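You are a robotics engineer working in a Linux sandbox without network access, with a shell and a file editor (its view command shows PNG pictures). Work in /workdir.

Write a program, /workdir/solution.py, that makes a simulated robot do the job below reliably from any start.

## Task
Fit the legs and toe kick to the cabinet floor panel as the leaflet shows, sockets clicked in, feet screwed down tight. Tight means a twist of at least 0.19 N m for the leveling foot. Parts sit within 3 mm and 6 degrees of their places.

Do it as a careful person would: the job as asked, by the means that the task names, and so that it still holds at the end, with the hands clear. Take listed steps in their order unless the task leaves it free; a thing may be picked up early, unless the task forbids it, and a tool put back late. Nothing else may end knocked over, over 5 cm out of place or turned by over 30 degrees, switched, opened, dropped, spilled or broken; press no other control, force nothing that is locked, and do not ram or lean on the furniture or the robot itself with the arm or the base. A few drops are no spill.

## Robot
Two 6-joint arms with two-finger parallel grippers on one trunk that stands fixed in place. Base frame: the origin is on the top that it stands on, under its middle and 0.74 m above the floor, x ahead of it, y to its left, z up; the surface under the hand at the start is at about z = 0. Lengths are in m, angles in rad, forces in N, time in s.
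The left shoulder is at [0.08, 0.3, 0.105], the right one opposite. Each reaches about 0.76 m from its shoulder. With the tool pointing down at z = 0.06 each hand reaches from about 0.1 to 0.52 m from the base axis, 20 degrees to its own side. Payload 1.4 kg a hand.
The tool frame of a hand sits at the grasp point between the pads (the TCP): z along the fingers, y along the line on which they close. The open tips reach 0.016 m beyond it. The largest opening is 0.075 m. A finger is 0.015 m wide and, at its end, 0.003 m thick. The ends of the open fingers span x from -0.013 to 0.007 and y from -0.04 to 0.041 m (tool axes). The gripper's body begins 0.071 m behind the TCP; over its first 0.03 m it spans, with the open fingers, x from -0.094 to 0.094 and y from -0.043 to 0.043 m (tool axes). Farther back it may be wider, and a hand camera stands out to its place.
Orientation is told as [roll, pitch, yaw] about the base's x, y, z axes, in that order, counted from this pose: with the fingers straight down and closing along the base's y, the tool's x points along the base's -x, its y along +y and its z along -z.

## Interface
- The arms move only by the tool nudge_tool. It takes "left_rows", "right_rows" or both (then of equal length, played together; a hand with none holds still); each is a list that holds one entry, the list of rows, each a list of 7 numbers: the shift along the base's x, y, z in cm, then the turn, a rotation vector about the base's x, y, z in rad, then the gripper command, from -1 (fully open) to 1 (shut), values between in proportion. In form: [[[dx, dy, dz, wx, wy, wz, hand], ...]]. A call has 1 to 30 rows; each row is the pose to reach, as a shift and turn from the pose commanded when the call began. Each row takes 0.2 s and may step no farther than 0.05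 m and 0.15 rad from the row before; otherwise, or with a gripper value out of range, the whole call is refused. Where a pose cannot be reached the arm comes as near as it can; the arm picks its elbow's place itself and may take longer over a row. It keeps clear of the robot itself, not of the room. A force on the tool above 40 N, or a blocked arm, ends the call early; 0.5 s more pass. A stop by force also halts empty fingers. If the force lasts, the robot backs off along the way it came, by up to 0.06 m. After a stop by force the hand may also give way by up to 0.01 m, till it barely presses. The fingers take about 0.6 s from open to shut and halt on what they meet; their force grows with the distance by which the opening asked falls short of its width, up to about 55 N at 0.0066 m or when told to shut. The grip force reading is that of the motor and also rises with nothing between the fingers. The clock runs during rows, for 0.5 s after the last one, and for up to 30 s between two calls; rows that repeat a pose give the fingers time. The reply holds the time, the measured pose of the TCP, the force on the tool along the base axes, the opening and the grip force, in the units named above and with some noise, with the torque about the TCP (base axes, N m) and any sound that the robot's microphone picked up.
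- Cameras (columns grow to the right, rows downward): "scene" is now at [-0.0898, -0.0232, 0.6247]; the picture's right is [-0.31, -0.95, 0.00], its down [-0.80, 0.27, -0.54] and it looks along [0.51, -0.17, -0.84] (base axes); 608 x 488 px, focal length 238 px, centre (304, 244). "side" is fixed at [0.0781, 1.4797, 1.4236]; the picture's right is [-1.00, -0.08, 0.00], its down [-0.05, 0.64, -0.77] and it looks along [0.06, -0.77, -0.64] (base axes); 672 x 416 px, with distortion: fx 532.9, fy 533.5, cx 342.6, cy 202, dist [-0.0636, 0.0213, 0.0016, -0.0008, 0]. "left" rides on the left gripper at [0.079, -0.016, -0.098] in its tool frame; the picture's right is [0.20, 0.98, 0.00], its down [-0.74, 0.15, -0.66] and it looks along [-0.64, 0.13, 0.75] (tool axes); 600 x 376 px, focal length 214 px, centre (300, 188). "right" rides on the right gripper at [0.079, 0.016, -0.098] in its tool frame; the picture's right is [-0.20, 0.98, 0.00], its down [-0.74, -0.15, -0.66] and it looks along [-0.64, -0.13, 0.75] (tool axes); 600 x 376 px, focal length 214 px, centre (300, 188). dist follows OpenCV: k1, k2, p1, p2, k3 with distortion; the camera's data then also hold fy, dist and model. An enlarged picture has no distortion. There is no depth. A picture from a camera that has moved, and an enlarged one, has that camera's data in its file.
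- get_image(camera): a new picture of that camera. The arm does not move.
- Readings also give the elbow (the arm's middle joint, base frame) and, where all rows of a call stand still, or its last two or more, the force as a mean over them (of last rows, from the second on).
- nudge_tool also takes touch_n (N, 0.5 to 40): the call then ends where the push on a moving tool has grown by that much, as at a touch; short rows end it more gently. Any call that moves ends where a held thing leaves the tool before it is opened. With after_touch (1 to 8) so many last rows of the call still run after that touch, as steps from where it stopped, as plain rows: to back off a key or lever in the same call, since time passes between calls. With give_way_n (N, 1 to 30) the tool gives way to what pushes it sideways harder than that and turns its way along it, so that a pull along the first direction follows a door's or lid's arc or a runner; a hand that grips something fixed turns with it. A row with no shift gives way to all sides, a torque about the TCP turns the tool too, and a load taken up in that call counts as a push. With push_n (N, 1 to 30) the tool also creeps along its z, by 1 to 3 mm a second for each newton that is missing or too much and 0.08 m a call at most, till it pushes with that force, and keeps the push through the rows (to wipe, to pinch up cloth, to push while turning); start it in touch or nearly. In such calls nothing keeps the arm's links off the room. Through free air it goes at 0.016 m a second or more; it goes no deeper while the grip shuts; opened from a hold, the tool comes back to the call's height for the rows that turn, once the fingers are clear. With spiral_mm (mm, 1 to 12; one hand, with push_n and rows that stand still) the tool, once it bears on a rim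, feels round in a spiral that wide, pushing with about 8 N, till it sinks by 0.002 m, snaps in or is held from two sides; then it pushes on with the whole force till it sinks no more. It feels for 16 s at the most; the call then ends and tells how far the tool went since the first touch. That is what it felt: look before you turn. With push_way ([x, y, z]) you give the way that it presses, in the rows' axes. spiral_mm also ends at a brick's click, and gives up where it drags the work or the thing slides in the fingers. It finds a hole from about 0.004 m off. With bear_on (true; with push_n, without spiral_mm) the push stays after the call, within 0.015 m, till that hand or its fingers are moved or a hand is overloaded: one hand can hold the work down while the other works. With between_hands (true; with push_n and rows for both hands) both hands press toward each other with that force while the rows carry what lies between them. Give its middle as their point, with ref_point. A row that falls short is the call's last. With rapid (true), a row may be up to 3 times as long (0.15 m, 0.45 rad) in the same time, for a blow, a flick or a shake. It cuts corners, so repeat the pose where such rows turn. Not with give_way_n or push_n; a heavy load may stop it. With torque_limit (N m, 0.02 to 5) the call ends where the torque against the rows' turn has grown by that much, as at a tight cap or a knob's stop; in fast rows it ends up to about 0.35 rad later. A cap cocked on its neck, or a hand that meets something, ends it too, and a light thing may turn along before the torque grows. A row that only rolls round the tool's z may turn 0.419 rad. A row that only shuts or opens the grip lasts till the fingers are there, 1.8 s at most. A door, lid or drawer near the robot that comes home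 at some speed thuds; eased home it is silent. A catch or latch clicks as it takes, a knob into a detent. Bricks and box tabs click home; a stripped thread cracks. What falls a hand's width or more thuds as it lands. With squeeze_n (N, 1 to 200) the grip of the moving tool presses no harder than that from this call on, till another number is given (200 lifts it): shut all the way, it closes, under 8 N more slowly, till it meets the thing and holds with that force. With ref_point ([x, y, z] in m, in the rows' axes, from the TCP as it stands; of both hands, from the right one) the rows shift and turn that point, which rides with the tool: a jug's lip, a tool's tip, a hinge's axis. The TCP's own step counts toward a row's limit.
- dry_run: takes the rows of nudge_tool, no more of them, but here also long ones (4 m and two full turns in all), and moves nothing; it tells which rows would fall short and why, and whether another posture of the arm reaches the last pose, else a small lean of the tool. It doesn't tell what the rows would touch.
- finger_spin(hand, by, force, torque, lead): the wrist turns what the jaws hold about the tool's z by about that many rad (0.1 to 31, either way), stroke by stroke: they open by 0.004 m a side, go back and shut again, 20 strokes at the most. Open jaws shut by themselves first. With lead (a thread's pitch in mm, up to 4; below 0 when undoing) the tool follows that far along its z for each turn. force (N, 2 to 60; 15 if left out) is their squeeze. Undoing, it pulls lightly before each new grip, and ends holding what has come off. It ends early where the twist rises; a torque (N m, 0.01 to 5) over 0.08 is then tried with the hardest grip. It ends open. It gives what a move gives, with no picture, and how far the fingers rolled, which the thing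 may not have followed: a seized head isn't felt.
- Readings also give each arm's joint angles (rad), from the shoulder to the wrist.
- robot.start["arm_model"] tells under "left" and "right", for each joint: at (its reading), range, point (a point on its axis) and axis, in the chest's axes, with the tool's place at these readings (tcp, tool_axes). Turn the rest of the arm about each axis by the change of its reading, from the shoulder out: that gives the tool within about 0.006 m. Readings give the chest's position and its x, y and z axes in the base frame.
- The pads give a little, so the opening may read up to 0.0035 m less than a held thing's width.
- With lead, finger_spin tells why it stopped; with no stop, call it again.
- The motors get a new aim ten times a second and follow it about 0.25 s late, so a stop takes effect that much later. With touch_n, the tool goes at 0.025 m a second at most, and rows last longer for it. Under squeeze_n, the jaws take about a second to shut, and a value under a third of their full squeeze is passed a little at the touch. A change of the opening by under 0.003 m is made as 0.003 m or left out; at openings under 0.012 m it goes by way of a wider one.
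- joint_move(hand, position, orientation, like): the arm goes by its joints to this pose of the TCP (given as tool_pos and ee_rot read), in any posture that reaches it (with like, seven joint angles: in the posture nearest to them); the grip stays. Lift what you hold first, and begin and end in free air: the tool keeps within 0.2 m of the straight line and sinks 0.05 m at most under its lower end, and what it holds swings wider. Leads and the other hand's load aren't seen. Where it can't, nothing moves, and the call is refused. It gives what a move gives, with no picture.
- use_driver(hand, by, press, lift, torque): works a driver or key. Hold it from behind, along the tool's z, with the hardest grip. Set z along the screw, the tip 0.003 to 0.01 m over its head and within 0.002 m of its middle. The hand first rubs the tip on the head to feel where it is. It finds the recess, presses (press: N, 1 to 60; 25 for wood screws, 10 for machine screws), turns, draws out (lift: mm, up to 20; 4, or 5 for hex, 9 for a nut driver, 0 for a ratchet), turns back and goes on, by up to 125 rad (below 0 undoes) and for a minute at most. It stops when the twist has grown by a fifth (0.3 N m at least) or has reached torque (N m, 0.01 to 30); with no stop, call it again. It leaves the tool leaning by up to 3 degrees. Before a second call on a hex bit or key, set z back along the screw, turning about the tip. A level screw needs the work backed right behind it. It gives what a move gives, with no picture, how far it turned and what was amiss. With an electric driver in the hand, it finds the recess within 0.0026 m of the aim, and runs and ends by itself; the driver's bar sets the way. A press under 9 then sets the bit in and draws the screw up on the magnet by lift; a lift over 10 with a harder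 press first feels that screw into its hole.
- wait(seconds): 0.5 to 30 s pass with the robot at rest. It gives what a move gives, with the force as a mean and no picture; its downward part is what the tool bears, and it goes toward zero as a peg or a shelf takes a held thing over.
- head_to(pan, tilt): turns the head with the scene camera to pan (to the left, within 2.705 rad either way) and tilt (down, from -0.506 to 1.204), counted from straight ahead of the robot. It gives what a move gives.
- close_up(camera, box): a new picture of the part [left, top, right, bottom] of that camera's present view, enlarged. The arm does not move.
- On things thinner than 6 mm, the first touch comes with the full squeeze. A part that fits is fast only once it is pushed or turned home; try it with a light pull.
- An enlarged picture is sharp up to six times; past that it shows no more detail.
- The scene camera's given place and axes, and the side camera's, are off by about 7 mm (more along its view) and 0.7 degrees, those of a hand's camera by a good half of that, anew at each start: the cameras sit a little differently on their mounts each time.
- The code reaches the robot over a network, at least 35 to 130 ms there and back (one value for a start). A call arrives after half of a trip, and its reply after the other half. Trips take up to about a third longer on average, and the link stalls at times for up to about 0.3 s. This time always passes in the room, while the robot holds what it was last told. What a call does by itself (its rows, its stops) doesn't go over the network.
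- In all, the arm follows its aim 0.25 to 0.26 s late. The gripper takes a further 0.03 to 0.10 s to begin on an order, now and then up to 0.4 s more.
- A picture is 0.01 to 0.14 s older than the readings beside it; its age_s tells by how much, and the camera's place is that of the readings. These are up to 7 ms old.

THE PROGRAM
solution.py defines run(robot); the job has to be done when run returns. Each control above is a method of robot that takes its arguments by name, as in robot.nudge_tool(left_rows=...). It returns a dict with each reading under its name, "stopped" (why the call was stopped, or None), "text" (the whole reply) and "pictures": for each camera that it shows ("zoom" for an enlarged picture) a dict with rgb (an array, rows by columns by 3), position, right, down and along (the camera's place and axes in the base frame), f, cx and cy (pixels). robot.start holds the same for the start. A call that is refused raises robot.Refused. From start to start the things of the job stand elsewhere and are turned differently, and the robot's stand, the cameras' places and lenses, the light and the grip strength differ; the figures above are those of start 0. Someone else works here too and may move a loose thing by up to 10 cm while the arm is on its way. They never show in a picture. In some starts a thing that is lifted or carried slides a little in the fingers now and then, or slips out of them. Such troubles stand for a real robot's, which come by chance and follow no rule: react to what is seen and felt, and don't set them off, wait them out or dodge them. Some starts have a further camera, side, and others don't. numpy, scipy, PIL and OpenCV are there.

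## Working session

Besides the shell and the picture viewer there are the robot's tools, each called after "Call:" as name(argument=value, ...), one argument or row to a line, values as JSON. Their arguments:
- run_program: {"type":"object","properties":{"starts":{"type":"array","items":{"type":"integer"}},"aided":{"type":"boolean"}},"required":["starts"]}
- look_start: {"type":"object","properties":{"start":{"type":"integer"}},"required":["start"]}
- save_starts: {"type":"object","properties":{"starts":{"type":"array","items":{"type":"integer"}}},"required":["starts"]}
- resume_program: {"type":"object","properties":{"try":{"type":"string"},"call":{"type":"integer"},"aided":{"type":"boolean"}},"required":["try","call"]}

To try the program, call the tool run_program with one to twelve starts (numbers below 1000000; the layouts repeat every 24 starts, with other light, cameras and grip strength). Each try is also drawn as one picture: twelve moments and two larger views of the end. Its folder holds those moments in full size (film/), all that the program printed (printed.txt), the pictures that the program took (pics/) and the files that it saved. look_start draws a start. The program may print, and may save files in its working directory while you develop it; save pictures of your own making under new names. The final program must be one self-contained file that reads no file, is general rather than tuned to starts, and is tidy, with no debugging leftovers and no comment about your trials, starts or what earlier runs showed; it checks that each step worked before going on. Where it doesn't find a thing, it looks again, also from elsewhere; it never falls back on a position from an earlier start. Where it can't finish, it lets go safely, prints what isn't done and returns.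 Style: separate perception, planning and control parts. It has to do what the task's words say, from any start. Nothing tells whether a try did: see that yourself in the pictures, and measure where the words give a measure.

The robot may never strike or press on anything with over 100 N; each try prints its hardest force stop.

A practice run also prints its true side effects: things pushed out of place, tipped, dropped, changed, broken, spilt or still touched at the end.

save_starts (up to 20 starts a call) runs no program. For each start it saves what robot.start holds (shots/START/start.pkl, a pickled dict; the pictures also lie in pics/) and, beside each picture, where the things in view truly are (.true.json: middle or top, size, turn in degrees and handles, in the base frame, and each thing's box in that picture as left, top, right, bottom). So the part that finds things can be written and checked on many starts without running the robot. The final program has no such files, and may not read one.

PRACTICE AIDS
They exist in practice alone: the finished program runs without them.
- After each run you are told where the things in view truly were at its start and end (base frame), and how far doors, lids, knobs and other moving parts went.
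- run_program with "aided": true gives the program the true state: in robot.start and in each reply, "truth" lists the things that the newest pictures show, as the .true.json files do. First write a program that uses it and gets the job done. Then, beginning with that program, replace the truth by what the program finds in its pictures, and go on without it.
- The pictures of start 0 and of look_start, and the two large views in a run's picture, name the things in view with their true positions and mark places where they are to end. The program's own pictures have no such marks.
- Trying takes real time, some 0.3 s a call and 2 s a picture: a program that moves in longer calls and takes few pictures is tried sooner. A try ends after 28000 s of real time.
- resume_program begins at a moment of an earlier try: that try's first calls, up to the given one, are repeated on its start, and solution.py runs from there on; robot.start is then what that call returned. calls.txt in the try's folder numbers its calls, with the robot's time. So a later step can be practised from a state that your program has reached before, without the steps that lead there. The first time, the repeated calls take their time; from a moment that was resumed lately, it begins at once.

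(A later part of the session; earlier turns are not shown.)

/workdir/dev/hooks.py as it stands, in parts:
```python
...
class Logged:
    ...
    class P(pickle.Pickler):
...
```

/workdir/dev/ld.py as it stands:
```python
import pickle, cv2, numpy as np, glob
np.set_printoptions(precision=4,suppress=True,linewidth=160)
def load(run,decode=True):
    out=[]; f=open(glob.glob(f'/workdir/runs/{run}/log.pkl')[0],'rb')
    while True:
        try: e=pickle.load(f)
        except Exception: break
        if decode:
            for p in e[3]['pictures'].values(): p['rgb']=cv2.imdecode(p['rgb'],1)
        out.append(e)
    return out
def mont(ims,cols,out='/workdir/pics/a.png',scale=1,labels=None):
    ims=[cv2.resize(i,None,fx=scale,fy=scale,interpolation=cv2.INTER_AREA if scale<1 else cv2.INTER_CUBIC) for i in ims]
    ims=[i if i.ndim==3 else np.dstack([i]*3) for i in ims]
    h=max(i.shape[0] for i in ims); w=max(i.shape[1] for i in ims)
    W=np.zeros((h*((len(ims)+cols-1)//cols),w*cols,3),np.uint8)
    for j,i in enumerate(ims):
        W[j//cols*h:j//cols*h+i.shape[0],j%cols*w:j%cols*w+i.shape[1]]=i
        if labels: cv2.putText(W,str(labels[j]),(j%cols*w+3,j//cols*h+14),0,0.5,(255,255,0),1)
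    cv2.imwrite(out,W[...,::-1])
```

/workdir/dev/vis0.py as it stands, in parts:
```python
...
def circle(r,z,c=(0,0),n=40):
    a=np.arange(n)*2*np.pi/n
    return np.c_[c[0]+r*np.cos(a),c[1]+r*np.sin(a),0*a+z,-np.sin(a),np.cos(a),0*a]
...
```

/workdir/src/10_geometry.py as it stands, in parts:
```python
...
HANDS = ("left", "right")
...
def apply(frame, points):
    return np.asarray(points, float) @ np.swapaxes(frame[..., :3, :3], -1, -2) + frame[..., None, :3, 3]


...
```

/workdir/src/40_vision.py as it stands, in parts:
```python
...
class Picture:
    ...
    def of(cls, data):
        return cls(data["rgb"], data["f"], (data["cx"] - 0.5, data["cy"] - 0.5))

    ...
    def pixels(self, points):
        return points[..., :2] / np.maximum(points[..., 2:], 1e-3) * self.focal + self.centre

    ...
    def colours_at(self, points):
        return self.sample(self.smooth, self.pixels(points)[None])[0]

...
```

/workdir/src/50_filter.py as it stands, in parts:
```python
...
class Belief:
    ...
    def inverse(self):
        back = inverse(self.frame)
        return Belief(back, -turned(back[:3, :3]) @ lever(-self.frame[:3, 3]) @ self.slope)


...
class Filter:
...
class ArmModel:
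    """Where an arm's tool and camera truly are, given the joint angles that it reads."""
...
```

View /workdir/pics/a.png

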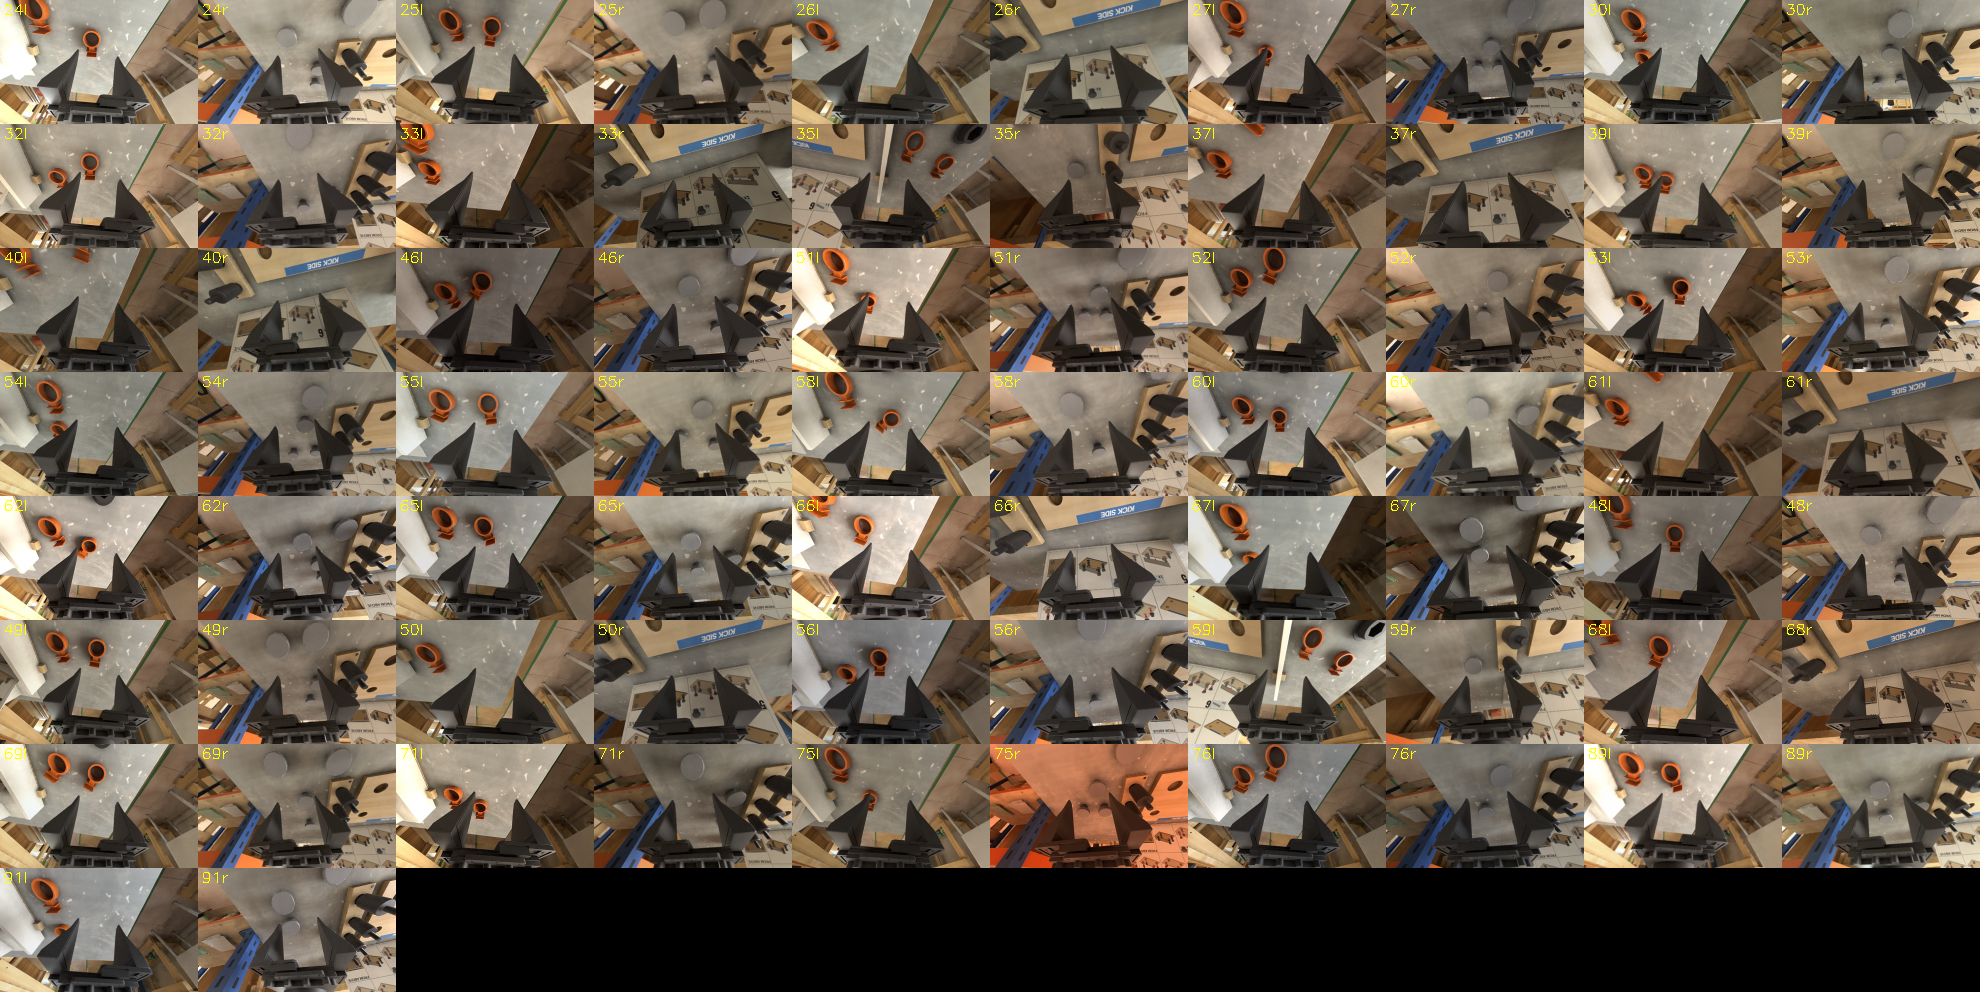

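```bash
cd /workdir; cat src/20_parts.py src/50_filter.py; cat dev/ck.py dev/t5.py
```

```text
# ======================================================================================
# The parts, the fixtures and the gripper.  A part's origin is the middle of its underside.
# ======================================================================================

PANEL_TOP = 0.018
HOLES = [(0.055, 0.135), (0.055, -0.135), (-0.075, 0.135), (-0.075, -0.135)]  # kick side first
SOCKET_SPIGOT, SOCKET_FLANGE_TOP, SOCKET_HEIGHT = 0.010, 0.014, 0.038
BARREL = SOCKET_HEIGHT - SOCKET_FLANGE_TOP
FLANGE_TOP = PANEL_TOP + SOCKET_FLANGE_TOP - SOCKET_SPIGOT  # of a fitted socket, over the table
CLIP_SLOT, CLIP_FLOOR, CLIP_HEIGHT = 0.0438, 0.003, 0.030
POST_SPIGOT, POST_SHOULDER, POST_HEIGHT = 0.025, 0.082, 0.106
FOOT_HUB, FOOT_HEIGHT = 0.028, 0.040
THREAD_LENGTH, THREAD_PITCH = 0.009, 0.003
BOARD_LENGTH, BOARD_THICKNESS, BOARD_HEIGHT = 0.380, 0.012, 0.076
FIXTURE_FLOOR = 0.004
BOARD_PLAY = 15 * DEG  # how far the board can tip in its stands
SHEET_RISE = np.array([0.149, 0.0, 0.262])
FINGER_TIP = 0.019
PAD = np.array([-0.003, 0.0, 0.006])


def turned_shape(steps, rims, extra_edges=(), extra_solids=()):
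    """A stack of cylinders (radius, low, high) with visible rims (radius, height)."""
    cylinders = [Cylinder(*step) for step in steps]
    edges = [circle_edge(radius, z, int(12 + 1200 * radius)) for radius, z in rims]
    return Shape(cylinders + list(extra_solids), edges + list(extra_edges), cylinders)


def socket_shapes():
    steps = [(0.0165, 0, SOCKET_SPIGOT), (0.027, SOCKET_SPIGOT, SOCKET_FLANGE_TOP),
             (0.020, SOCKET_FLANGE_TOP, SOCKET_HEIGHT)]
    rims = [(0.0163, 0), (0.027, 0.0098), (0.027, 0.0138), (0.0201, 0.0138), (0.0201, SOCKET_HEIGHT)]
    bore = loop_edge(ring(0.0143, SOCKET_HEIGHT, 6), 2.5 * MM)
    return turned_shape(steps, rims, [bore]), turned_shape(steps, rims)


def clip_shapes():
    steps, rims = [(0.0245, 0, 0.022)], [(0.0245, 0), (0.0245, 0.022), (0.0206, 0.022)]
    near, far, wall, half = 0.0335, 0.053, 0.003, 0.016
    solids = [Box(0.02, near, -0.008, 0.008, 0, 0.022), Box(near, far, -half, half, 0, CLIP_FLOOR),
              Box(near, near + wall, -half, half, 0, 0.029), Box(far - wall, far, -half, half, 0, 0.029)]
    edges = [line_edge((x, -half, z), (x, half, z), 3 * MM)
             for x, z in [(near, CLIP_HEIGHT), (far, CLIP_HEIGHT), (far, 0), (far - wall, CLIP_FLOOR)]]
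    for side in (-1, 1):
        edges += [line_edge((x, side * half, CLIP_FLOOR), (x, side * half, 0.026))
                  for x in (near, near + wall, far - wall, far)]
        edges += [line_edge((near, side * half, 0), (far, side * half, 0)),
                  line_edge((0.025, side * 0.008, 0.022), (near, side * 0.008, 0.022))]
    return turned_shape(steps, rims, edges, solids), turned_shape(steps, rims)


def post_shapes():
    steps = [(0.018, POST_SPIGOT, POST_SHOULDER - MM), (0.0057, POST_SHOULDER, POST_HEIGHT - MM)]
    rims = [(0.018, 0.0252), (0.018, POST_SHOULDER - MM), (0.017, POST_SHOULDER), (0.0049, POST_HEIGHT)]
    corners = ring(0.0139, 0.0, 6)
    spigot = [loop_edge(corners, 2.5 * MM)] + [line_edge(c, c + 0.02 * Z, 3 * MM) for c in corners]
    whole = turned_shape(steps, rims, spigot, [Cylinder(0.0119, 0, POST_SPIGOT)])
    return whole, turned_shape(steps, rims)


def foot_shapes():
    shape = turned_shape([(0.018, 0, FOOT_HUB), (0.027, FOOT_HUB, FOOT_HEIGHT - 1.5 * MM)],
                         [(0.0178, 0), (0.027, FOOT_HUB), (0.0261, FOOT_HEIGHT)])
    return shape, shape


def board_shapes():
    box = Box(-BOARD_THICKNESS / 2, BOARD_THICKNESS / 2, -BOARD_LENGTH / 2, BOARD_LENGTH / 2, 0, BOARD_HEIGHT)
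    shape = Shape([box], [box.edges()])
    return shape, shape


def panel_shapes():
    box = Box(-0.12, 0.12, -0.19, 0.19, 0, PANEL_TOP)
    label = loop_edge(rectangle(0.0992, 0.119, -0.1, 0.1, PANEL_TOP))
    holes = [circle_edge(0.0173, PANEL_TOP, 36, hole) for hole in HOLES]
    return Shape([box], [loop_edge(box.corners[4:]), label] + holes), Shape([box], [label])


def leaflet_shapes():
    """The leaflet's stand; its origin is the middle of the sheet's lower edge and it leans toward +x."""
    sheet = 0.002 * Z + np.outer([-0.21, 0.21, 0.21, -0.21], Y) + np.outer([0, 0, 1, 1], SHEET_RISE)
    shape = Shape([Solid(np.vstack([sheet, rectangle(0.002, 0.19, -0.21, 0.21, 0)]))], [loop_edge(sheet, 6 * MM)])
    return shape, shape


class Kind:
    """What is known of a sort of part.

    The probe is the share of its shape that looks the same however the part is turned; the period is the turn
    after which all of it does.  It is gripped across this width and at this height; rise is how far the hand
    keeps above it, or it above its seat, to be clear.  It is pushed home with one of the forces after the other.
    """

    def __init__(self, name, shapes, count, period, width=None, grip_height=None, rise=0.045, forces=(12, 20)):
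        self.name, self.count, self.period = name, count, period
        self.shape, self.probe = shapes
        self.width, self.grip_height, self.rise, self.forces = width, grip_height, rise, forces


SOCKET = Kind("leg socket", socket_shapes(), 4, np.pi / 3, 0.040, 0.032, forces=(28, 33, 37))
CLIP = Kind("kick board clip", clip_shapes(), 2, 2 * np.pi, 0.049, 0.017)
POST = Kind("leg post", post_shapes(), 4, np.pi / 3, 0.036, 0.066, rise=0.065)
FOOT = Kind("leveling foot", foot_shapes(), 4, 10 * DEG, 0.054, 0.034, rise=0.038, forces=(7, 12))
BOARD = Kind("toe kick board", board_shapes(), 1, np.pi, BOARD_THICKNESS, 0.055, forces=(8, 12))
PANEL = Kind("floor panel", panel_shapes(), 1, 2 * np.pi)
LEAFLET = Kind("leaflet", leaflet_shapes(), 1, 2 * np.pi)
KINDS = (PANEL, BOARD, LEAFLET, SOCKET, CLIP, POST, FOOT)

STANDS = {POST: Shape([Cylinder(0.044, -FIXTURE_FLOOR, 0.016)]),
          BOARD: Shape([Box(-0.027, 0.027, y - 0.03, y + 0.03, -FIXTURE_FLOOR, 0.02) for y in (-0.12, 0.12)])}
MAST = Shape([Cylinder(0.055, 0, 0.1), Cylinder(0.04, 0.1, 0.6)])
ARM_BASE = Shape([Cylinder(0.055, -0.1, 0.15), Box(-0.044, 0.044, -0.107, 0.107, -0.1, 0.03)])
TABLE = Shape([Box(-1, 1, -1, 1, -0.1, 0)])
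SURROUNDINGS = Shape([Box(-1, 1, -1, -0.74, 0, 1), Box(-1, 1, 0.74, 1, 0, 1), Box(-1, -0.2, -1, 1, 0, 1)])
UNSEEN = Shape([Box(-1, 1, -1, 1, -1, 0.12)])

BOARD_END = Box(-BOARD_THICKNESS / 2, BOARD_THICKNESS / 2, BOARD_LENGTH / 2 - 0.04, BOARD_LENGTH / 2, 0, BOARD_HEIGHT)

FINGER_SECTIONS = [(FINGER_TIP, -0.004, 0.003), (-0.008, -0.029, 0.007), (-0.033, -0.05, 0.017),
                   (-0.05, -0.071, 0.024), (-0.071, -0.089, 0.024)]  # height, back edge, thickness
FINGER_OUTLINE = np.array([(-28.6, 0.7, -9.4), (-5.7, -0.1, 15.1), (5.0, 1.9, 18.8), (5.1, 7.6, -12.3),
                           (5.5, 22.1, -47.6)]) * MM


def finger_shape(side):
    """The finger on the tool's +y or -y side, with the origin on its pad."""
    cuts = [rectangle(back, 0.006, 0, side * thickness, z) for z, back, thickness in FINGER_SECTIONS]
    return Shape([Solid(np.vstack(pair)) for pair in zip(cuts, cuts[1:])])


def finger_edges(opening, eye):
    """The outlines of both fingers as the hand's camera sees them, in the tool's axes about the eye."""
    edges = []
    for side in (-1, 1):
        outline = FINGER_OUTLINE * (1, side, 1) + side * opening / 2 * Y - eye
        outline = outline if side * outline[0, 1] > 4 * MM else outline[2:]
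        edges += [line_edge(a, b, 2 * MM) for a, b in zip(outline, outline[1:])]
    return Shape([], edges)


def hand_spheres(opening):
    """Centres in the tool's frame and radii of spheres that fill the fingers, the gripper's body and the camera."""
    finger = [(0.016, 0.0025, (-0.003, 0.004)), (0.006, 0.003, (-0.011, 0.003)), (-0.004, 0.004, (-0.02, -0.009, 0.002)),
              (-0.017, 0.006, (-0.029, -0.015, 0.0)), (-0.033, 0.0095, (-0.04, -0.022, -0.004)),
              (-0.052, 0.013, (-0.056, -0.034, -0.007)), (-0.065, 0.011, (-0.08,))]
    spheres = [(x, side * (opening / 2 + 0.9 * r), z, r) for z, r, xs in finger for x in xs for side in (-1, 1)]
    spheres += [(x, y, -0.087, 0.023) for x in (-0.073, -0.044, -0.015) for y in (-0.027, 0, 0.027)]
    spheres += [(-0.044, 0, z, 0.036) for z in (-0.12, -0.15, -0.18)]
    spheres += [(x, y, z, 0.021) for x, z in ((0.083, -0.105), (0.055, -0.125), (0.02, -0.135)) for y in (-0.014, 0.014)]
    return np.array(spheres)


FINGERS = {side: finger_shape(side) for side in (-1, 1)}
PALM = Shape([Box(-0.094, 0.007, -0.05, 0.05, -0.11, -0.062)])


# ======================================================================================
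# Perception: one Kalman filter for the poses of all things and the errors of both arms
# ======================================================================================

STATE_SIZE = 2 * 29 + 6 * sum(kind.count for kind in KINDS)


def lever(arm):
    """How a step of a frame shows at a point that lies this far from its origin."""
    return np.block([[np.eye(3), np.cross(arm, np.eye(3))], [np.zeros((3, 3)), np.eye(3)]])


def turned(rotation):
    return np.kron(np.eye(2), rotation)


class Belief:
    """A pose, and how it changes with the filter's state."""

    def __init__(self, frame, slope=None):
        self.frame, self.slope = frame, np.zeros((6, STATE_SIZE)) if slope is None else slope

    def __matmul__(self, other):
        frame = self.frame @ other.frame
        slope = lever(frame[:3, 3] - self.frame[:3, 3]) @ self.slope + turned(self.frame[:3, :3]) @ other.slope
        return Belief(frame, slope)

    def inverse(self):
        back = inverse(self.frame)
        return Belief(back, -turned(back[:3, :3]) @ lever(-self.frame[:3, 3]) @ self.slope)


class Unknown:
    """A pose or a vector in the filter's state."""

    def __init__(self, span):
        self.span, self.value = span, None

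    def belief(self):
        return Belief(self.value, np.eye(6, STATE_SIZE, self.span.start))

    def move(self, step):
        if self.value is not None:
            self.value = nudged(self.value, step) if self.value.ndim == 2 else self.value + step


class Filter:
    def __init__(self):
        self.spread, self.unknowns = np.zeros((STATE_SIZE, STATE_SIZE)), []

    def unknown(self, value=None, spread=np.zeros((6, 6))):
        first = self.unknowns[-1].span.stop if self.unknowns else 0
        self.unknowns.append(Unknown(slice(first, first + len(spread))))
        self.reset(self.unknowns[-1], value, spread)
        return self.unknowns[-1]

    def reset(self, unknown, value, spread):
        unknown.value = value
        self.loosen(unknown, spread, keep=0.0)

    def loosen(self, unknown, spread, keep=1.0):
        self.spread[unknown.span] *= keep
        self.spread[:, unknown.span] *= keep
        self.spread[unknown.span, unknown.span] += spread

    def save(self):
        return [unknown.value for unknown in self.unknowns], self.spread.copy()

    def restore(self, saved):
        self.spread = saved[1].copy()
        for unknown, value in zip(self.unknowns, saved[0]):
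            unknown.value = value

    def spread_of(self, belief):
        return belief.slope @ self.spread @ belief.slope.T

    def correct(self, predict, match, floor):
        """Takes in a match of the pose that predict() gives; no picture tells it better than the floor."""
        soften = np.linalg.inv(np.eye(6) + match.information @ floor)
        information, pull, moved = soften @ match.information, soften @ match.pull, np.zeros(STATE_SIZE)
        for _ in range(2):
            belief = predict()
            cross = self.spread @ belief.slope.T
            gain = cross @ np.linalg.inv(np.eye(6) + information @ belief.slope @ cross)
            step = gain @ (pull - information @ (difference(belief.frame, match.frame) - belief.slope @ moved))
            for unknown in self.unknowns:
                unknown.move((step - moved)[unknown.span])
            moved = step
        self.spread -= gain @ information @ cross.T
        self.spread = (self.spread + self.spread.T) / 2


def camera_pose(data):
    return pose(nearest_rotation(np.transpose([data["right"], data["down"], data["along"]])), data["position"])


class ArmModel:
    """Where an arm's tool and camera truly are, given the joint angles that it reads."""

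    JITTER = variances([0.5 * MM] * 3, [0.12 * DEG] * 3)
    known = True

    def __init__(self, hand, start, estimate):
        self.hand, self.estimate = hand, estimate
        self.chain = Chain(start["arm_model"][hand], start["chest position"])
        self.angles, self.opening = self.chain.start, start[hand + "_width"]
        self.stand = shift(*self.chain.base)
        self.read_mount = inverse(self.chain.forward(self.angles)) @ camera_pose(start["pictures"][hand])
        axes = turned(self.read_mount[:3, :3])
        self.base = estimate.unknown(self.stand, variances([7 * MM] * 3, [1.0 * DEG] * 3))
        self.bends = estimate.unknown(np.zeros(11), variances([0.8 * DEG] * 3, [2.5 * DEG] * 3,
                                                              np.array([0.06, 0.08, 0.35, 0.35, 0.35]) * DEG))
        self.jitter = estimate.unknown(pose(), self.JITTER)
        self.mount = estimate.unknown(self.read_mount, axes @ variances(3 * MM, 3 * MM, 5.5 * MM, [0.3 * DEG] * 3) @ axes.T)

    def read(self, angles):
        """Takes a new reading.  The error that the model leaves out fades and renews as the arm moves."""
        keep = np.exp(-length(angles - self.angles) / 0.5)
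        self.angles, self.jitter.value = angles, nudged(pose(), keep * difference(self.jitter.value, pose()))
        self.estimate.loosen(self.jitter, (1 - keep ** 2) * self.JITTER, keep)

    def bend(self, angles):
        return self.bends.value[:6] + np.r_[0, self.bends.value[6:]] * self.chain.weight_torques(angles)

    def frames(self, angles):
        """The true tool poses and joint places for postures as they are read."""
        tools, _, joints = self.chain.frames(angles + self.bend(angles))
        placed = self.base.value @ inverse(self.stand)
        return placed @ tools @ self.jitter.value, apply(placed, joints)

    def postures(self, tools):
        """The joint angles that are read when the tool is truly at these poses."""
        bent = self.chain.backward(self.stand @ inverse(self.base.value) @ tools @ inverse(self.jitter.value))
        return bent - self.bend(bent - self.bends.value[:6])

    @property
    def frame(self):
        return self.frames(self.angles)[0]

    def belief(self):
        tool, axes, joints = self.chain.frames(self.angles + self.bend(self.angles))
        per_joint = np.c_[np.cross(axes, tool[:3, 3] - joints), axes].T
        arm = Belief(tool)
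        arm.slope[:, self.bends.span] = np.c_[per_joint, (per_joint * self.chain.weight_torques(self.angles))[:, 1:]]
        return self.base.belief() @ Belief(inverse(self.stand)) @ arm @ self.jitter.belief()

    def camera(self):
        return self.belief() @ self.mount.belief()


class Thing:
    """One part.  Its pose is kept relative to what carries it: the room, the panel or a hand."""

    def __init__(self, kind, estimate):
        self.kind, self.estimate, self.pose = kind, estimate, estimate.unknown()
        self.last_seen, self.sightings = None, 0
        self.forget()

    def put(self, parent, frame, spread):
        """Sets the pose in the parent's frame; the spread is given in that frame's axes."""
        self.parent, self.misses, self.in_stand = parent, 0, False
        self.estimate.reset(self.pose, frame, spread)

    def forget(self):
        if self.known and (self.sightings > 2 or self.kind is BOARD):
            self.last_seen = self.frame[:3, 3] * (1, 1, 0)
        self.put(None, None, np.zeros((6, 6)))
        self.sightings = 0
        self.fitted, self.spin_known = False, self.kind not in (SOCKET, CLIP, POST)

    def loosen(self, spread):
        self.estimate.loosen(self.pose, spread)

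    def leeway(self):
        """The spread by which it may have been pushed about, or have slid in the fingers."""
        if self.held:
            pivot = lever(self.pose.value[:3, 3] - PAD)
            return pivot @ variances(4 * MM, 0.4 * MM, 4 * MM, 1.2 * DEG, 7 * DEG, 4 * DEG) @ pivot.T
        rocking = (2 * MM, 1.5 * DEG, 1.5 * DEG) if self.fitted else (0.2 * MM, 0.1 * DEG, 0.1 * DEG)
        return variances(4 * MM, 4 * MM, rocking, (1.5 if self.shape.radius > 0.1 else 6) * DEG)

    @property
    def held(self):
        return isinstance(self.parent, ArmModel)

    @property
    def known(self):
        return self.pose.value is not None and (self.parent is None or self.parent.known)

    @property
    def shape(self):
        return self.kind.shape if self.spin_known else self.kind.probe

    @property
    def frame(self):
        return self.pose.value if self.parent is None else self.parent.frame @ self.pose.value

    def belief(self):
        return self.pose.belief() if self.parent is None else self.parent.belief() @ self.pose.belief()
# offline access to a checkpoint:  from ck import *; job=ck('035_start9',268)
import sys,glob,json,pickle,os,builtins,__main__
from ld import *
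exec(''.join(open(f).read() for f in sorted(glob.glob('/workdir/src/*.py'))+['/workdir/dev/hooks.py']))
def ck(run,n):
    cwd=os.getcwd(); os.chdir('/tmp')
    class R: Refused=KeyboardInterrupt
    job,more=restore(R(),run,n); os.chdir(cwd); DEVS.out=sys.stdout; return job
def why(space,tools,rise):
    flat=tools.reshape(-1,4,4); P=space.arm.postures(raised(flat,np.array([[0],[.5],[1]])*rise))
    sl=space.arm.chain.slack(P); g=space.clearances(P.reshape(-1,6)).reshape(3,len(flat),-1)
    return P,sl,g
class Done(BaseException): pass
def replay(run,n,upto,draw=None,patch=None):
    """runs the job from checkpoint n on the logged replies"""
    L={e[0]:e for e in load(run,False) if n<e[0]<=upto}
    class R:
        Refused=KeyboardInterrupt
        def __getattr__(s,k):
            def f(**kw):
                while DEVS.n in L and L[DEVS.n][1]!=k and k in('get_image','close_up'): 
                    e=L[DEVS.n]; [a.take(e[3]) for a in job.arms.values() if e[1]=='nudge_tool']; DEVS.n+=1
                if DEVS.n not in L: raise Done
                if L[DEVS.n][1]!=k:
                    DEVS.n-=1; j=max(i for i in L if i<=DEVS.n and L[i][1]=='nudge_tool'); return L[j][3] if k!='dry_run' else {'text':''}
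                d=dict(L[DEVS.n][3]); d['pictures']={c:dict(p,rgb=cv2.imdecode(p['rgb'],1)) for c,p in d['pictures'].items()}; return d
            return f
    os.chdir('/tmp'); job,more=restore(R(),run,n); DEVS.out=sys.stdout; DEVS.draw=draw
    try:
        for seat in job.seats:
            if not seat.done: job.complete(seat)
    except Done: pass
    return job
def overlay(view,shape,frame,thing=None,scale=2,crop=True):
    fit=view.fit(shape,thing); e=fit.edges(frame,10**4); px=view.picture.pixels(apply(frame,e[:,:3])); ag=view.picture.agreement(frame[None],e,1.0)[0]
    im=cv2.resize((255*(view.picture.rgb/255)**.55).astype(np.uint8),None,fx=scale,fy=scale,interpolation=cv2.INTER_CUBIC)
    for p,a in zip(px,ag): cv2.circle(im,tuple(np.round(((p+.5)*scale-.5)*16).astype(int)),20,(0,255,0) if a>.4 else (255,0,0),-1,cv2.LINE_AA,4)
    if crop and len(px):
        lo=np.maximum((px.min(0)-20)*scale,0).astype(int); hi=((px.max(0)+20)*scale).astype(int); im=im[lo[1]:hi[1],lo[0]:hi[0]]
    return im
from ck import *
import sys
def go(run,n0,n1,lost):
    L=load(run,False); job=ck(run,n0); DEVS.out=open('/tmp/o.txt','w'); sc=job.scene; sc.glimpses={}; sc.empty_stands=[(STANDS[BOARD if len(s.solids)==2 else POST],f) for s,f in sc.empty_stands]; saved=sc.estimate.save(); out=[]
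    for e in L[:n1]:
        if e[3].get('truth'): DEVS.truth=[t for t in e[3]['truth'] if 'toe' in t['name']] or DEVS.truth
        if e[1]!='get_image' or e[0]<=n0: continue
        hand=e[2]['camera']; data=dict(e[3]['pictures'][hand]); data['rgb']=cv2.imdecode(data['rgb'],1)
        sc.estimate.restore(saved); sc.board.forget(); v=View(sc,hand,data); sc.hunches=[]; sc.glimpses={}; t=time.time()
        v.find_long(sc.board,[board_rail(t) for t in ([0,BOARD_PLAY,-BOARD_PLAY] if lost else [0])],130,0.62)
        if sc.hunches: out.append('%d:%s'%(e[0],np.round(1e3*sc.hunches[0][1]).astype(int).tolist()))
        else: out.append('g' if sc.glimpses else '.')
    print(run,' '.join(out),'%.1fs'%(time.time()-t),flush=True)
if __name__=='__main__':
    go('037_start67',408,560,True); go('037_start51',414,540,True)
```

```bash
cd /workdir; cat src/10_geometry.py src/30_kinematics.py
```

```text
"""Fit sockets, clips, posts, toe kick and feet to a cabinet floor panel, in the leaflet's order.

Perception fits edge models of the parts to the hand cameras' pictures and feeds one Kalman filter
that holds the parts' poses and each arm's calibration.  Planning picks grips, hand-overs and paths.
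Control moves the arms and makes each joint by sight and feel.
"""
import contextlib
import functools
import itertools
import re

import cv2
import numpy as np
from scipy.sparse.csgraph import dijkstra
from scipy.spatial import ConvexHull
from scipy.spatial.transform import Rotation

MM = 0.001
DEG = np.pi / 180
X, Y, Z = np.eye(3)
TOOL_DOWN = np.diag([-1.0, 1.0, -1.0])
HANDS = ("left", "right")
MAX_OPENING = 0.075


class Setback(Exception):
    """A step did not work this time and may be tried again."""


class Unreachable(Setback):
    """No plan was found."""


class Stopped(Setback):
    """The robot ended a move early."""


# ======================================================================================
# Geometry
# ======================================================================================

def rot(vector):
    vector = np.asarray(vector, float)
    return Rotation.from_rotvec(vector.reshape(-1, 3)).as_matrix().reshape(vector.shape + (3,))


def rotvec(matrix):
    return Rotation.from_matrix(matrix.reshape(-1, 3, 3)).as_rotvec().reshape(matrix.shape[:-1])


def pose(rotation=np.eye(3), position=(0, 0, 0)):
    """A 4 x 4 transform, or a stack of them."""
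    rotation, position = np.asarray(rotation, float), np.asarray(position, float)
    out = np.zeros(np.broadcast_shapes(rotation.shape[:-2], position.shape[:-1]) + (4, 4))
    out[..., :3, :3], out[..., :3, 3], out[..., 3, 3] = rotation, position, 1
    return out


def shift(x=0.0, y=0.0, z=0.0):
    return pose(position=(x, y, z))


def raised(frames, height):
    return pose(position=np.multiply.outer(height, Z)) @ frames


def spin(angle):
    return pose(rot(np.multiply.outer(angle, Z)))


def inverse(frame):
    back = np.swapaxes(frame[..., :3, :3], -1, -2)
    return pose(back, -(back @ frame[..., :3, 3:])[..., 0])


def apply(frame, points):
    return np.asarray(points, float) @ np.swapaxes(frame[..., :3, :3], -1, -2) + frame[..., None, :3, 3]


def nudged(frame, step):
    """The frame shifted by step[:3] and turned about its own origin by step[3:], in its parent's axes."""
    return pose(rot(step[..., 3:]) @ frame[:3, :3], frame[:3, 3] + step[..., :3])


def difference(to, start):
    """The step for which nudged(start, step) is the frame 'to'."""
    turn = rotvec(to[..., :3, :3] @ np.swapaxes(start[..., :3, :3], -1, -2))
    return np.concatenate([to[..., :3, 3] - start[..., :3, 3], turn], axis=-1)


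def length(vectors):
    return np.linalg.norm(vectors, axis=-1)


def wrapped(angle, period=2 * np.pi):
    return (angle + period / 2) % period - period / 2


def heading(frame):
    return np.arctan2(frame[1, 0], frame[0, 0])


def lean(frame):
    return np.arccos(np.clip(frame[2, 2], -1, 1))


def nearest_rotation(matrix):
    u, _, vt = np.linalg.svd(matrix)
    return u @ vt


def variances(*sigmas):
    return np.diag(np.hstack(sigmas) ** 2)


def ring(radius, z, count=32, centre=(0, 0)):
    angle = np.arange(count) * 2 * np.pi / count
    return np.c_[centre[0] + radius * np.cos(angle), centre[1] + radius * np.sin(angle), np.full(count, z)]


def circle_edge(radius, z, count=32, centre=(0, 0)):
    """Edge samples, each a point and its tangent."""
    unit = ring(1.0, 0.0, count)
    return np.c_[ring(radius, z, count, centre), np.cross(Z, unit)]


def line_edge(start, end, spacing=4 * MM):
    start, run = np.asarray(start, float), np.subtract(end, start)
    count = max(2, int(round(length(run) / spacing)))
    along = (np.arange(count) + 0.5) / count
    return np.c_[start + along[:, None] * run, np.tile(run / length(run), (count, 1))]


def loop_edge(corners, spacing=4 * MM):
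    return np.vstack([line_edge(corners[i - 1], corners[i], spacing) for i in range(len(corners))])


def rectangle(x0, x1, y0, y1, z):
    return np.array([(x0, y0, z), (x1, y0, z), (x1, y1, z), (x0, y1, z)])


class Solid:
    """A convex body, for telling what hides what."""

    def __init__(self, corners):
        self.corners = np.asarray(corners, float)
        self.planes = np.unique(np.round(ConvexHull(self.corners).equations, 6), axis=0)

    def hides(self, eye, points, margin):
        """Which of the sight lines from the eye to the points pass through the body, grown by the margin."""
        normals = self.planes[:, :3]
        outside = normals @ eye + self.planes[:, 3] - margin
        rate = (points - eye) @ normals.T
        crossing = -outside / np.where(np.abs(rate) < 1e-12, 1e-12, rate)
        enter = np.where(rate < 0, crossing, 0).max(axis=1)
        leave = np.where(rate >= 0, crossing, 1).min(axis=1)
        return np.maximum(enter, 0) < np.minimum(leave, 1)

    def distance(self, points):
        return (points @ self.planes[:, :3].T + self.planes[:, 3]).max(axis=-1)


class Cylinder(Solid):
    def __init__(self, radius, low, high):
        super().__init__(np.vstack([ring(radius, low, 24), ring(radius, high, 24)]))
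        self.radius, self.low, self.high = radius, low, high

    def distance(self, points):
        side = np.hypot(points[..., 0], points[..., 1]) - self.radius
        end = np.maximum(self.low - points[..., 2], points[..., 2] - self.high)
        return np.hypot(np.maximum(side, 0), np.maximum(end, 0)) + np.minimum(np.maximum(side, end), 0)

    def outline(self, eye):
        """The two straight edges of the side, as seen from the eye."""
        spread = np.arccos(min(1.0, self.radius / max(np.hypot(eye[0], eye[1]), 1e-6)))
        angles = np.arctan2(eye[1], eye[0]) + np.array([-spread, spread])
        feet = self.radius * np.c_[np.cos(angles), np.sin(angles)]
        return np.vstack([line_edge((*foot, self.low), (*foot, self.high), 3 * MM) for foot in feet])

    def skin(self):
        heights = np.linspace(self.low, self.high, 2 + int((self.high - self.low) / 0.02))
        return np.vstack([ring(self.radius, z, 10) for z in heights])


class Box(Solid):
    def __init__(self, x0, x1, y0, y1, z0, z1):
        super().__init__(np.vstack([rectangle(x0, x1, y0, y1, z0), rectangle(x0, x1, y0, y1, z1)]))
        self.low, self.high = np.array([x0, y0, z0]), np.array([x1, y1, z1])

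    def distance(self, points):
        beyond = np.maximum(self.low - points, points - self.high)
        return length(np.maximum(beyond, 0)) + np.minimum(beyond.max(axis=-1), 0)

    def edges(self, spacing=4 * MM):
        uprights = [line_edge(a, b, spacing) for a, b in zip(self.corners[:4], self.corners[4:])]
        return np.vstack([loop_edge(self.corners[:4], spacing), loop_edge(self.corners[4:], spacing)] + uprights)

    def skin(self):
        return np.vstack([self.corners, self.edges(0.015)[:, :3]])


class Shape:
    """A part's solids and the edges that show in a picture, in the part's own frame."""

    def __init__(self, solids, edges=(), outlined=()):
        self.solids, self.edges, self.outlined = solids, np.vstack([np.zeros((0, 6)), *edges]), outlined
        self.corners = np.vstack([self.edges[:, :3]] + [solid.corners for solid in solids])
        self.middle = (self.corners.min(axis=0) + self.corners.max(axis=0)) / 2
        self.radius = length(self.corners - self.middle).max()

    def hides(self, eye, points, margin):
        hidden = np.zeros(len(points), bool)
        for solid in self.solids:
            hidden |= solid.hides(eye, points, margin)
        return hidden

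    def edges_from(self, eye):
        edges = np.vstack([self.edges] + [cylinder.outline(eye) for cylinder in self.outlined])
        return edges[~self.hides(eye, edges[:, :3], -0.1 * MM)]

    def distance(self, points):
        return np.min([solid.distance(points) for solid in self.solids], axis=0)

    def skin(self):
        return np.vstack([solid.skin() for solid in self.solids])


# ======================================================================================
# Kinematics
# ======================================================================================

class Chain:
    """The six joints of one arm: a turning base, three parallel hinges, a wrist swing and a roll."""

    JOINTS = [0, 1, 3, 4, 5, 6]
    LEVEL = np.array([0, 0, np.pi / 2, 0, np.pi / 2, 0])
    MASSES = np.array([1.3, 0.9, 0.3, 0.35, 0.7])

    def __init__(self, model, chest):
        self.limits = np.array(model["range"])[self.JOINTS]
        self.start = self.zero = np.array(model["at"])[self.JOINTS]
        self.points = np.array(model["point"])[self.JOINTS] + chest
        self.axes = np.array(model["axis"])[self.JOINTS]
        self.axes /= length(self.axes)[:, None]
        self.tool = pose(nearest_rotation(np.transpose(model["tool_axes"])), np.add(model["tcp"], chest))
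        tool, axes, points = self.frames(self.LEVEL)
        self.zero, self.points, self.axes = self.LEVEL, points, np.round(axes)
        self.tool = pose(np.round(tool[:3, :3]), tool[:3, 3])
        self.base = points[0, :2]
        self.wrist = np.array([points[4, 0], self.base[1], points[5, 2]])

    def frames(self, angles):
        """The tool's pose and each joint's axis and place, for one posture or a stack of them."""
        angles = np.asarray(angles, float)
        turn, place = np.eye(3), np.zeros(angles.shape[:-1] + (3,))
        axes, points = [], []
        for i, (axis, point) in enumerate(zip(self.axes, self.points)):
            axes.append(np.broadcast_to(turn @ axis, place.shape))
            points.append(turn @ point + place)
            cross = np.cross(np.eye(3), axis)
            angle = (angles[..., i] - self.zero[i])[..., None, None]
            turn = turn @ (np.eye(3) + np.sin(angle) * cross + (1 - np.cos(angle)) * (cross @ cross))
            place = points[-1] - turn @ point
        return pose(turn, place) @ self.tool, np.stack(axes, axis=-2), np.stack(points, axis=-2)

    def forward(self, angles):
        return self.frames(angles)[0]

    def weight_torques(self, angles):
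        tool, axes, points = self.frames(angles)
        centres = [(points[..., 1, :] + points[..., 2, :]) / 2, (points[..., 2, :] + points[..., 3, :]) / 2,
                   points[..., 3, :], points[..., 4, :], tool[..., :3, 3] - 0.11 * tool[..., :3, 2]]
        torques = np.zeros(np.shape(angles))
        for link, (centre, mass) in enumerate(zip(centres, self.MASSES), start=1):
            levers = centre[..., None, :] - points[..., :link + 1, :]
            torques[..., :link + 1] += (np.cross(levers, -9.8 * mass * Z) * axes[..., :link + 1, :]).sum(axis=-1)
        return torques

    def backward(self, tool):
        """Joint angles for tool poses, elbow up; an elbow angle of zero where the arm is too short."""
        hand = tool @ inverse(self.tool)
        wrist = hand[..., :3, :3] @ self.wrist + hand[..., :3, 3]
        out = wrist[..., :2] - self.base
        bearing = np.arctan2(out[..., 1], out[..., 0])
        local = spin(-bearing)[..., :3, :3] @ hand[..., :3, :3]
        pitch = np.arctan2(-local[..., 2, 0], local[..., 0, 0])
        swing = np.arcsin(np.clip(local[..., 1, 0], -1, 1))
        roll = np.arctan2(-local[..., 1, 2], local[..., 1, 1])
        plane = self.points[:, 0] - self.base[0] + 1j * self.points[:, 2]
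        upper, fore = plane[2] - plane[1], plane[3] - plane[2]
        span = length(out) + 1j * wrist[..., 2] - (self.wrist[0] - self.points[3, 0]) * np.exp(-1j * pitch) - plane[1]
        bend = np.arccos(np.clip((abs(span) ** 2 - abs(upper) ** 2 - abs(fore) ** 2) / (2 * abs(upper * fore)), -1, 1))
        shoulder = np.angle(upper * (abs(upper) + abs(fore) * np.exp(-1j * bend)) / span)
        elbow = bend - np.angle(upper / fore)
        turns = [bearing * self.axes[0, 2], shoulder, elbow, wrapped(pitch - shoulder - elbow),
                 swing * self.axes[4, 2], roll * self.axes[5, 0]]
        angles = np.stack(turns, axis=-1) + self.zero
        angles[..., 2] *= bend > 0
        return angles

    def slack(self, angles):
        """How far the posture is from the nearest joint stop or from a stretched elbow."""
        room = np.minimum(angles - self.limits[:, 0], self.limits[:, 1] - angles).min(axis=-1)
        return np.minimum(room, angles[..., 2] - 0.55)
```

```bash
cd /workdir/dev; cat > wb.py <<'E'
from ck import *
def finger_points(opening):
    face=np.array([(0.0055,y*(0.3+0.7*k),z) for z,y in ((-0.015,0.005),(-0.025,0.009),(-0.035,0.012),(-0.045,0.015)) for k in (0,0.5,1)])
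    return np.vstack([face*(1,s,1)+s*opening/2*Y for s in(-1,1)])
ims=[]
for f in sorted(glob.glob('/workdir/runs/03[679]_*/log.pkl')):
    run=f.split('/')[-2]; fh=open(f,'rb'); st=pickle.load(fh)[3]; E=[]
    for k in range(150):
        try: E.append(pickle.load(fh))
        except Exception: break
    line=run
    for h in HANDS:
        arm=ArmModel(h,st,Filter()); R=[]; w=0.075
        pics=[(st['pictures'][h],w)]
        for e in E:
            w=e[3].get(h+'_width',w)
            if e[1]=='get_image' and h in e[3]['pictures']: pics.append((e[3]['pictures'][h],w))
        for d,w in pics[:10]:
            d=dict(d,rgb=cv2.imdecode(d['rgb'],1)); P=Picture.of(d); pts=apply(inverse(arm.read_mount),finger_points(w))
            c=np.median(P.colours_at(pts),axis=0); R.append(np.r_[c[0]/c[1],c[2]/c[1],c[1]])
            if run in('039_start75','036_start35') and len(R)<4:
                im=d['rgb'].copy()
                for p in P.pixels(pts): cv2.circle(im,tuple(p.astype(int)),2,(0,255,0),-1)
                ims.append(im)
        R=np.array(R); line+=' | %s first %s med %s sd %s'%(h[0],R[0].round(2),np.median(R,0).round(2),R.std(0).round(2))
    print(line,flush=True)
mont(ims,3)
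E
python wb.py
```

```text
036_start24 | l first [ 1.07  0.92 58.73] med [ 1.06  0.92 59.84] sd [ 0.03  0.03 26.01] | r first [ 1.1   0.88 59.1 ] med [ 1.1   0.88 53.12] sd [ 0.04  0.04 20.27]
036_start25 | l first [ 1.11  0.89 41.23] med [ 1.11  0.9  49.47] sd [0.04 0.03 7.9 ] | r first [ 1.16  0.85 44.57] med [ 1.14  0.86 50.63] sd [0.03 0.03 6.55]
036_start26 | l first [ 1.06  0.91 47.44] med [ 1.06  0.9  49.42] sd [ 0.03  0.04 14.7 ] | r first [ 1.05  0.87 45.06] med [ 1.05  0.9  53.91] sd [0.03 0.04 7.98]
036_start27 | l first [ 1.15  0.89 33.63] med [ 1.16  0.89 39.66] sd [ 0.04  0.05 12.97] | r first [ 1.09  0.93 34.22] med [ 1.08  0.93 53.6 ] sd [ 0.04  0.04 17.11]
036_start30 | l first [ 1.04  0.9  38.69] med [ 1.04  0.92 45.6 ] sd [ 0.04  0.04 22.86] | r first [ 1.07  0.88 45.66] med [ 1.05  0.89 47.23] sd [ 0.04  0.04 12.81]
036_start32 | l first [ 1.12  0.89 50.04] med [ 1.12  0.88 50.02] sd [0.04 0.03 7.74] | r first [ 1.09  0.91 51.07] med [ 1.13  0.9  40.85] sd [0.03 0.04 5.74]
036_start33 | l first [ 1.12  0.88 41.03] med [ 1.11  0.9  63.29] sd [ 0.05  0.04 25.84] | r first [ 1.11  0.87 37.19] med [ 1.12  0.84 30.02] sd [ 0.05  0.06 23.97]
036_start35 | l first [ 1.17  0.83 34.32] med [ 1.16  0.86 32.3 ] sd [0.03 0.02 5.88] | r first [ 1.23  0.79 35.16] med [ 1.22  0.82 32.92] sd [0.02 0.01 3.68]
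036_start37 | l first [ 1.16  0.88 48.32] med [ 1.16  0.87 67.15] sd [ 0.04  0.04 16.71] | r first [ 1.14  0.82 44.31] med [ 1.12  0.87 42.63] sd [0.02 0.03 6.13]
036_start39 | l first [ 1.15  0.85 44.91] med [ 1.14  0.85 47.52] sd [ 0.04  0.04 12.02] | r first [ 1.09  0.82 47.82] med [ 1.12  0.83 48.38] sd [ 0.04  0.05 11.32]
036_start40 | l first [ 1.11  0.92 35.58] med [ 1.03  0.96 59.09] sd [ 0.04  0.05 16.56] | r first [ 1.12  0.87 41.33] med [ 1.08  0.88 40.86] sd [0.04 0.04 9.15]
036_start46 | l first [ 1.19  0.92 23.15] med [ 1.14  0.97 31.27] sd [0.05 0.04 9.81] | r first [ 1.1   0.91 42.38] med [ 1.07  0.94 50.07] sd [ 0.04  0.05 18.57]
037_start51 | l first [ 1.12  0.89 52.52] med [ 1.11  0.92 74.99] sd [ 0.06  0.05 27.89] | r first [ 1.22  0.86 34.54] med [ 1.21  0.85 44.04] sd [ 0.09  0.07 26.27]
037_start52 | l first [ 1.18  0.85 32.87] med [ 1.15  0.87 46.28] sd [ 0.05  0.05 12.75] | r first [ 1.19  0.83 41.7 ] med [ 1.17  0.84 41.35] sd [0.04 0.05 7.86]
037_start53 | l first [ 1.13  0.87 35.16] med [ 1.14  0.87 33.56] sd [ 0.06  0.06 27.12] | r first [ 1.15  0.84 47.26] med [ 1.15  0.85 39.09] sd [ 0.05  0.06 20.92]
037_start54 | l first [ 1.07  0.92 36.09] med [ 1.03  0.94 48.72] sd [ 0.05  0.05 14.03] | r first [ 1.13  0.9  33.05] med [ 1.12  0.89 32.51] sd [ 0.04  0.05 13.44]
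037_start55 | l first [ 1.07  0.91 46.21] med [ 1.03  0.94 50.81] sd [ 0.05  0.05 21.3 ] | r first [ 1.13  0.81 48.18] med [ 1.12  0.86 61.19] sd [ 0.07  0.05 13.68]
037_start58 | l first [ 1.1   0.91 42.02] med [ 1.08  0.92 45.48] sd [ 0.03  0.04 13.4 ] | r first [ 1.13  0.9  45.94] med [ 1.13  0.89 45.35] sd [ 0.04  0.04 12.59]
037_start60 | l first [ 1.07  0.96 40.26] med [ 1.07  0.94 45.17] sd [ 0.06  0.06 11.28] | r first [ 1.09  0.88 61.83] med [ 1.07  0.88 58.36] sd [0.03 0.05 7.01]
037_start61 | l first [ 1.2   0.8  34.62] med [ 1.16  0.84 49.87] sd [ 0.05  0.05 20.61] | r first [ 1.22  0.78 35.08] med [ 1.21  0.81 34.9 ] sd [ 0.05  0.05 18.3 ]
037_start62 | l first [ 1.12  0.93 47.86] med [ 1.1   0.93 65.47] sd [ 0.03  0.02 24.99] | r first [ 1.11  0.91 37.06] med [ 1.12  0.9  36.22] sd [ 0.05  0.05 18.23]
037_start65 | l first [ 1.11  0.93 35.63] med [ 1.07  0.93 52.63] sd [ 0.04  0.04 29.52] | r first [ 1.09  0.89 42.82] med [ 1.06  0.94 46.06] sd [ 0.05  0.05 24.02]
037_start66 | l first [ 1.11  0.93 56.69] med [ 1.07  0.97 63.  ] sd [ 0.03  0.03 22.81] | r first [ 1.1   0.88 48.14] med [ 1.12  0.9  46.14] sd [ 0.04  0.04 21.59]
037_start67 | l first [ 1.05  0.88 40.88] med [ 1.01  0.95 77.53] sd [ 0.04  0.05 33.53] | r first [ 1.13  0.88 33.92] med [ 1.11  0.88 40.4 ] sd [ 0.07  0.04 34.72]
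039_start48 | l first [ 1.15  0.92 29.16] med [ 1.14  0.91 28.62] sd [ 0.06  0.06 11.97] | r first [ 1.16  0.84 41.62] med [ 1.18  0.84 43.62] sd [ 0.04  0.04 16.71]
039_start49 | l first [ 1.1   0.87 36.72] med [ 1.08  0.9  42.7 ] sd [ 0.04  0.05 17.64] | r first [ 1.19  0.86 39.08] med [ 1.18  0.85 40.83] sd [ 0.05  0.05 16.31]
039_start50 | l first [ 1.1   0.89 38.29] med [ 1.07  0.92 38.33] sd [ 0.04  0.05 10.62] | r first [ 1.12  0.89 36.37] med [ 1.09  0.92 36.34] sd [0.02 0.03 7.7 ]
039_start56 | l first [ 1.02  0.99 35.42] med [ 1.04  0.98 33.26] sd [ 0.05  0.04 18.62] | r first [ 1.09  0.93 44.69] med [ 1.06  0.96 43.86] sd [ 0.05  0.05 14.12]
039_start59 | l first [ 1.12  0.88 42.9 ] med [ 1.11  0.86 43.45] sd [ 0.04  0.04 22.36] | r first [ 1.13  0.86 38.22] med [ 1.13  0.86 38.35] sd [ 0.03  0.03 10.27]
039_start68 | l first [ 1.14  0.91 46.79] med [ 1.14  0.89 47.51] sd [0.08 0.03 9.89] | r first [ 1.22  0.81 45.68] med [ 1.21  0.81 39.16] sd [ 0.04  0.04 10.47]
039_start69 | l first [ 1.09  0.91 41.  ] med [ 1.09  0.89 38.66] sd [ 0.04  0.04 22.71] | r first [ 1.23  0.82 45.  ] med [ 1.2   0.84 64.83] sd [ 0.08  0.08 13.93]
039_start71 | l first [ 1.17  0.87 41.59] med [ 1.14  0.86 41.52] sd [ 0.04  0.04 26.8 ] | r first [ 1.13  0.84 32.87] med [ 1.14  0.84 34.12] sd [ 0.04  0.06 22.54]
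039_start75 | l first [ 1.15  0.87 34.02] med [ 1.14  0.86 39.62] sd [0.04 0.04 9.07] | r first [ 1.76  0.62 35.  ] med [ 1.75  0.66 39.46] sd [0.05 0.03 4.48]
039_start76 | l first [ 1.1   0.98 33.16] med [ 1.    1.02 43.86] sd [ 0.05  0.05 10.57] | r first [ 1.07  0.91 37.87] med [ 1.08  0.93 31.6 ] sd [0.04 0.04 5.49]
039_start89 | l first [ 1.11  0.93 55.54] med [ 1.11  0.92 64.31] sd [ 0.03  0.04 25.05] | r first [ 1.1   0.86 57.56] med [ 1.08  0.85 52.8 ] sd [0.04 0.06 9.96]
039_start91 | l first [ 1.04  0.99 43.72] med [ 1.03  1.   44.74] sd [ 0.03  0.03 21.96] | r first [ 1.08  0.92 51.5 ] med [ 1.1   0.91 42.38] sd [ 0.04  0.04 15.89]
```

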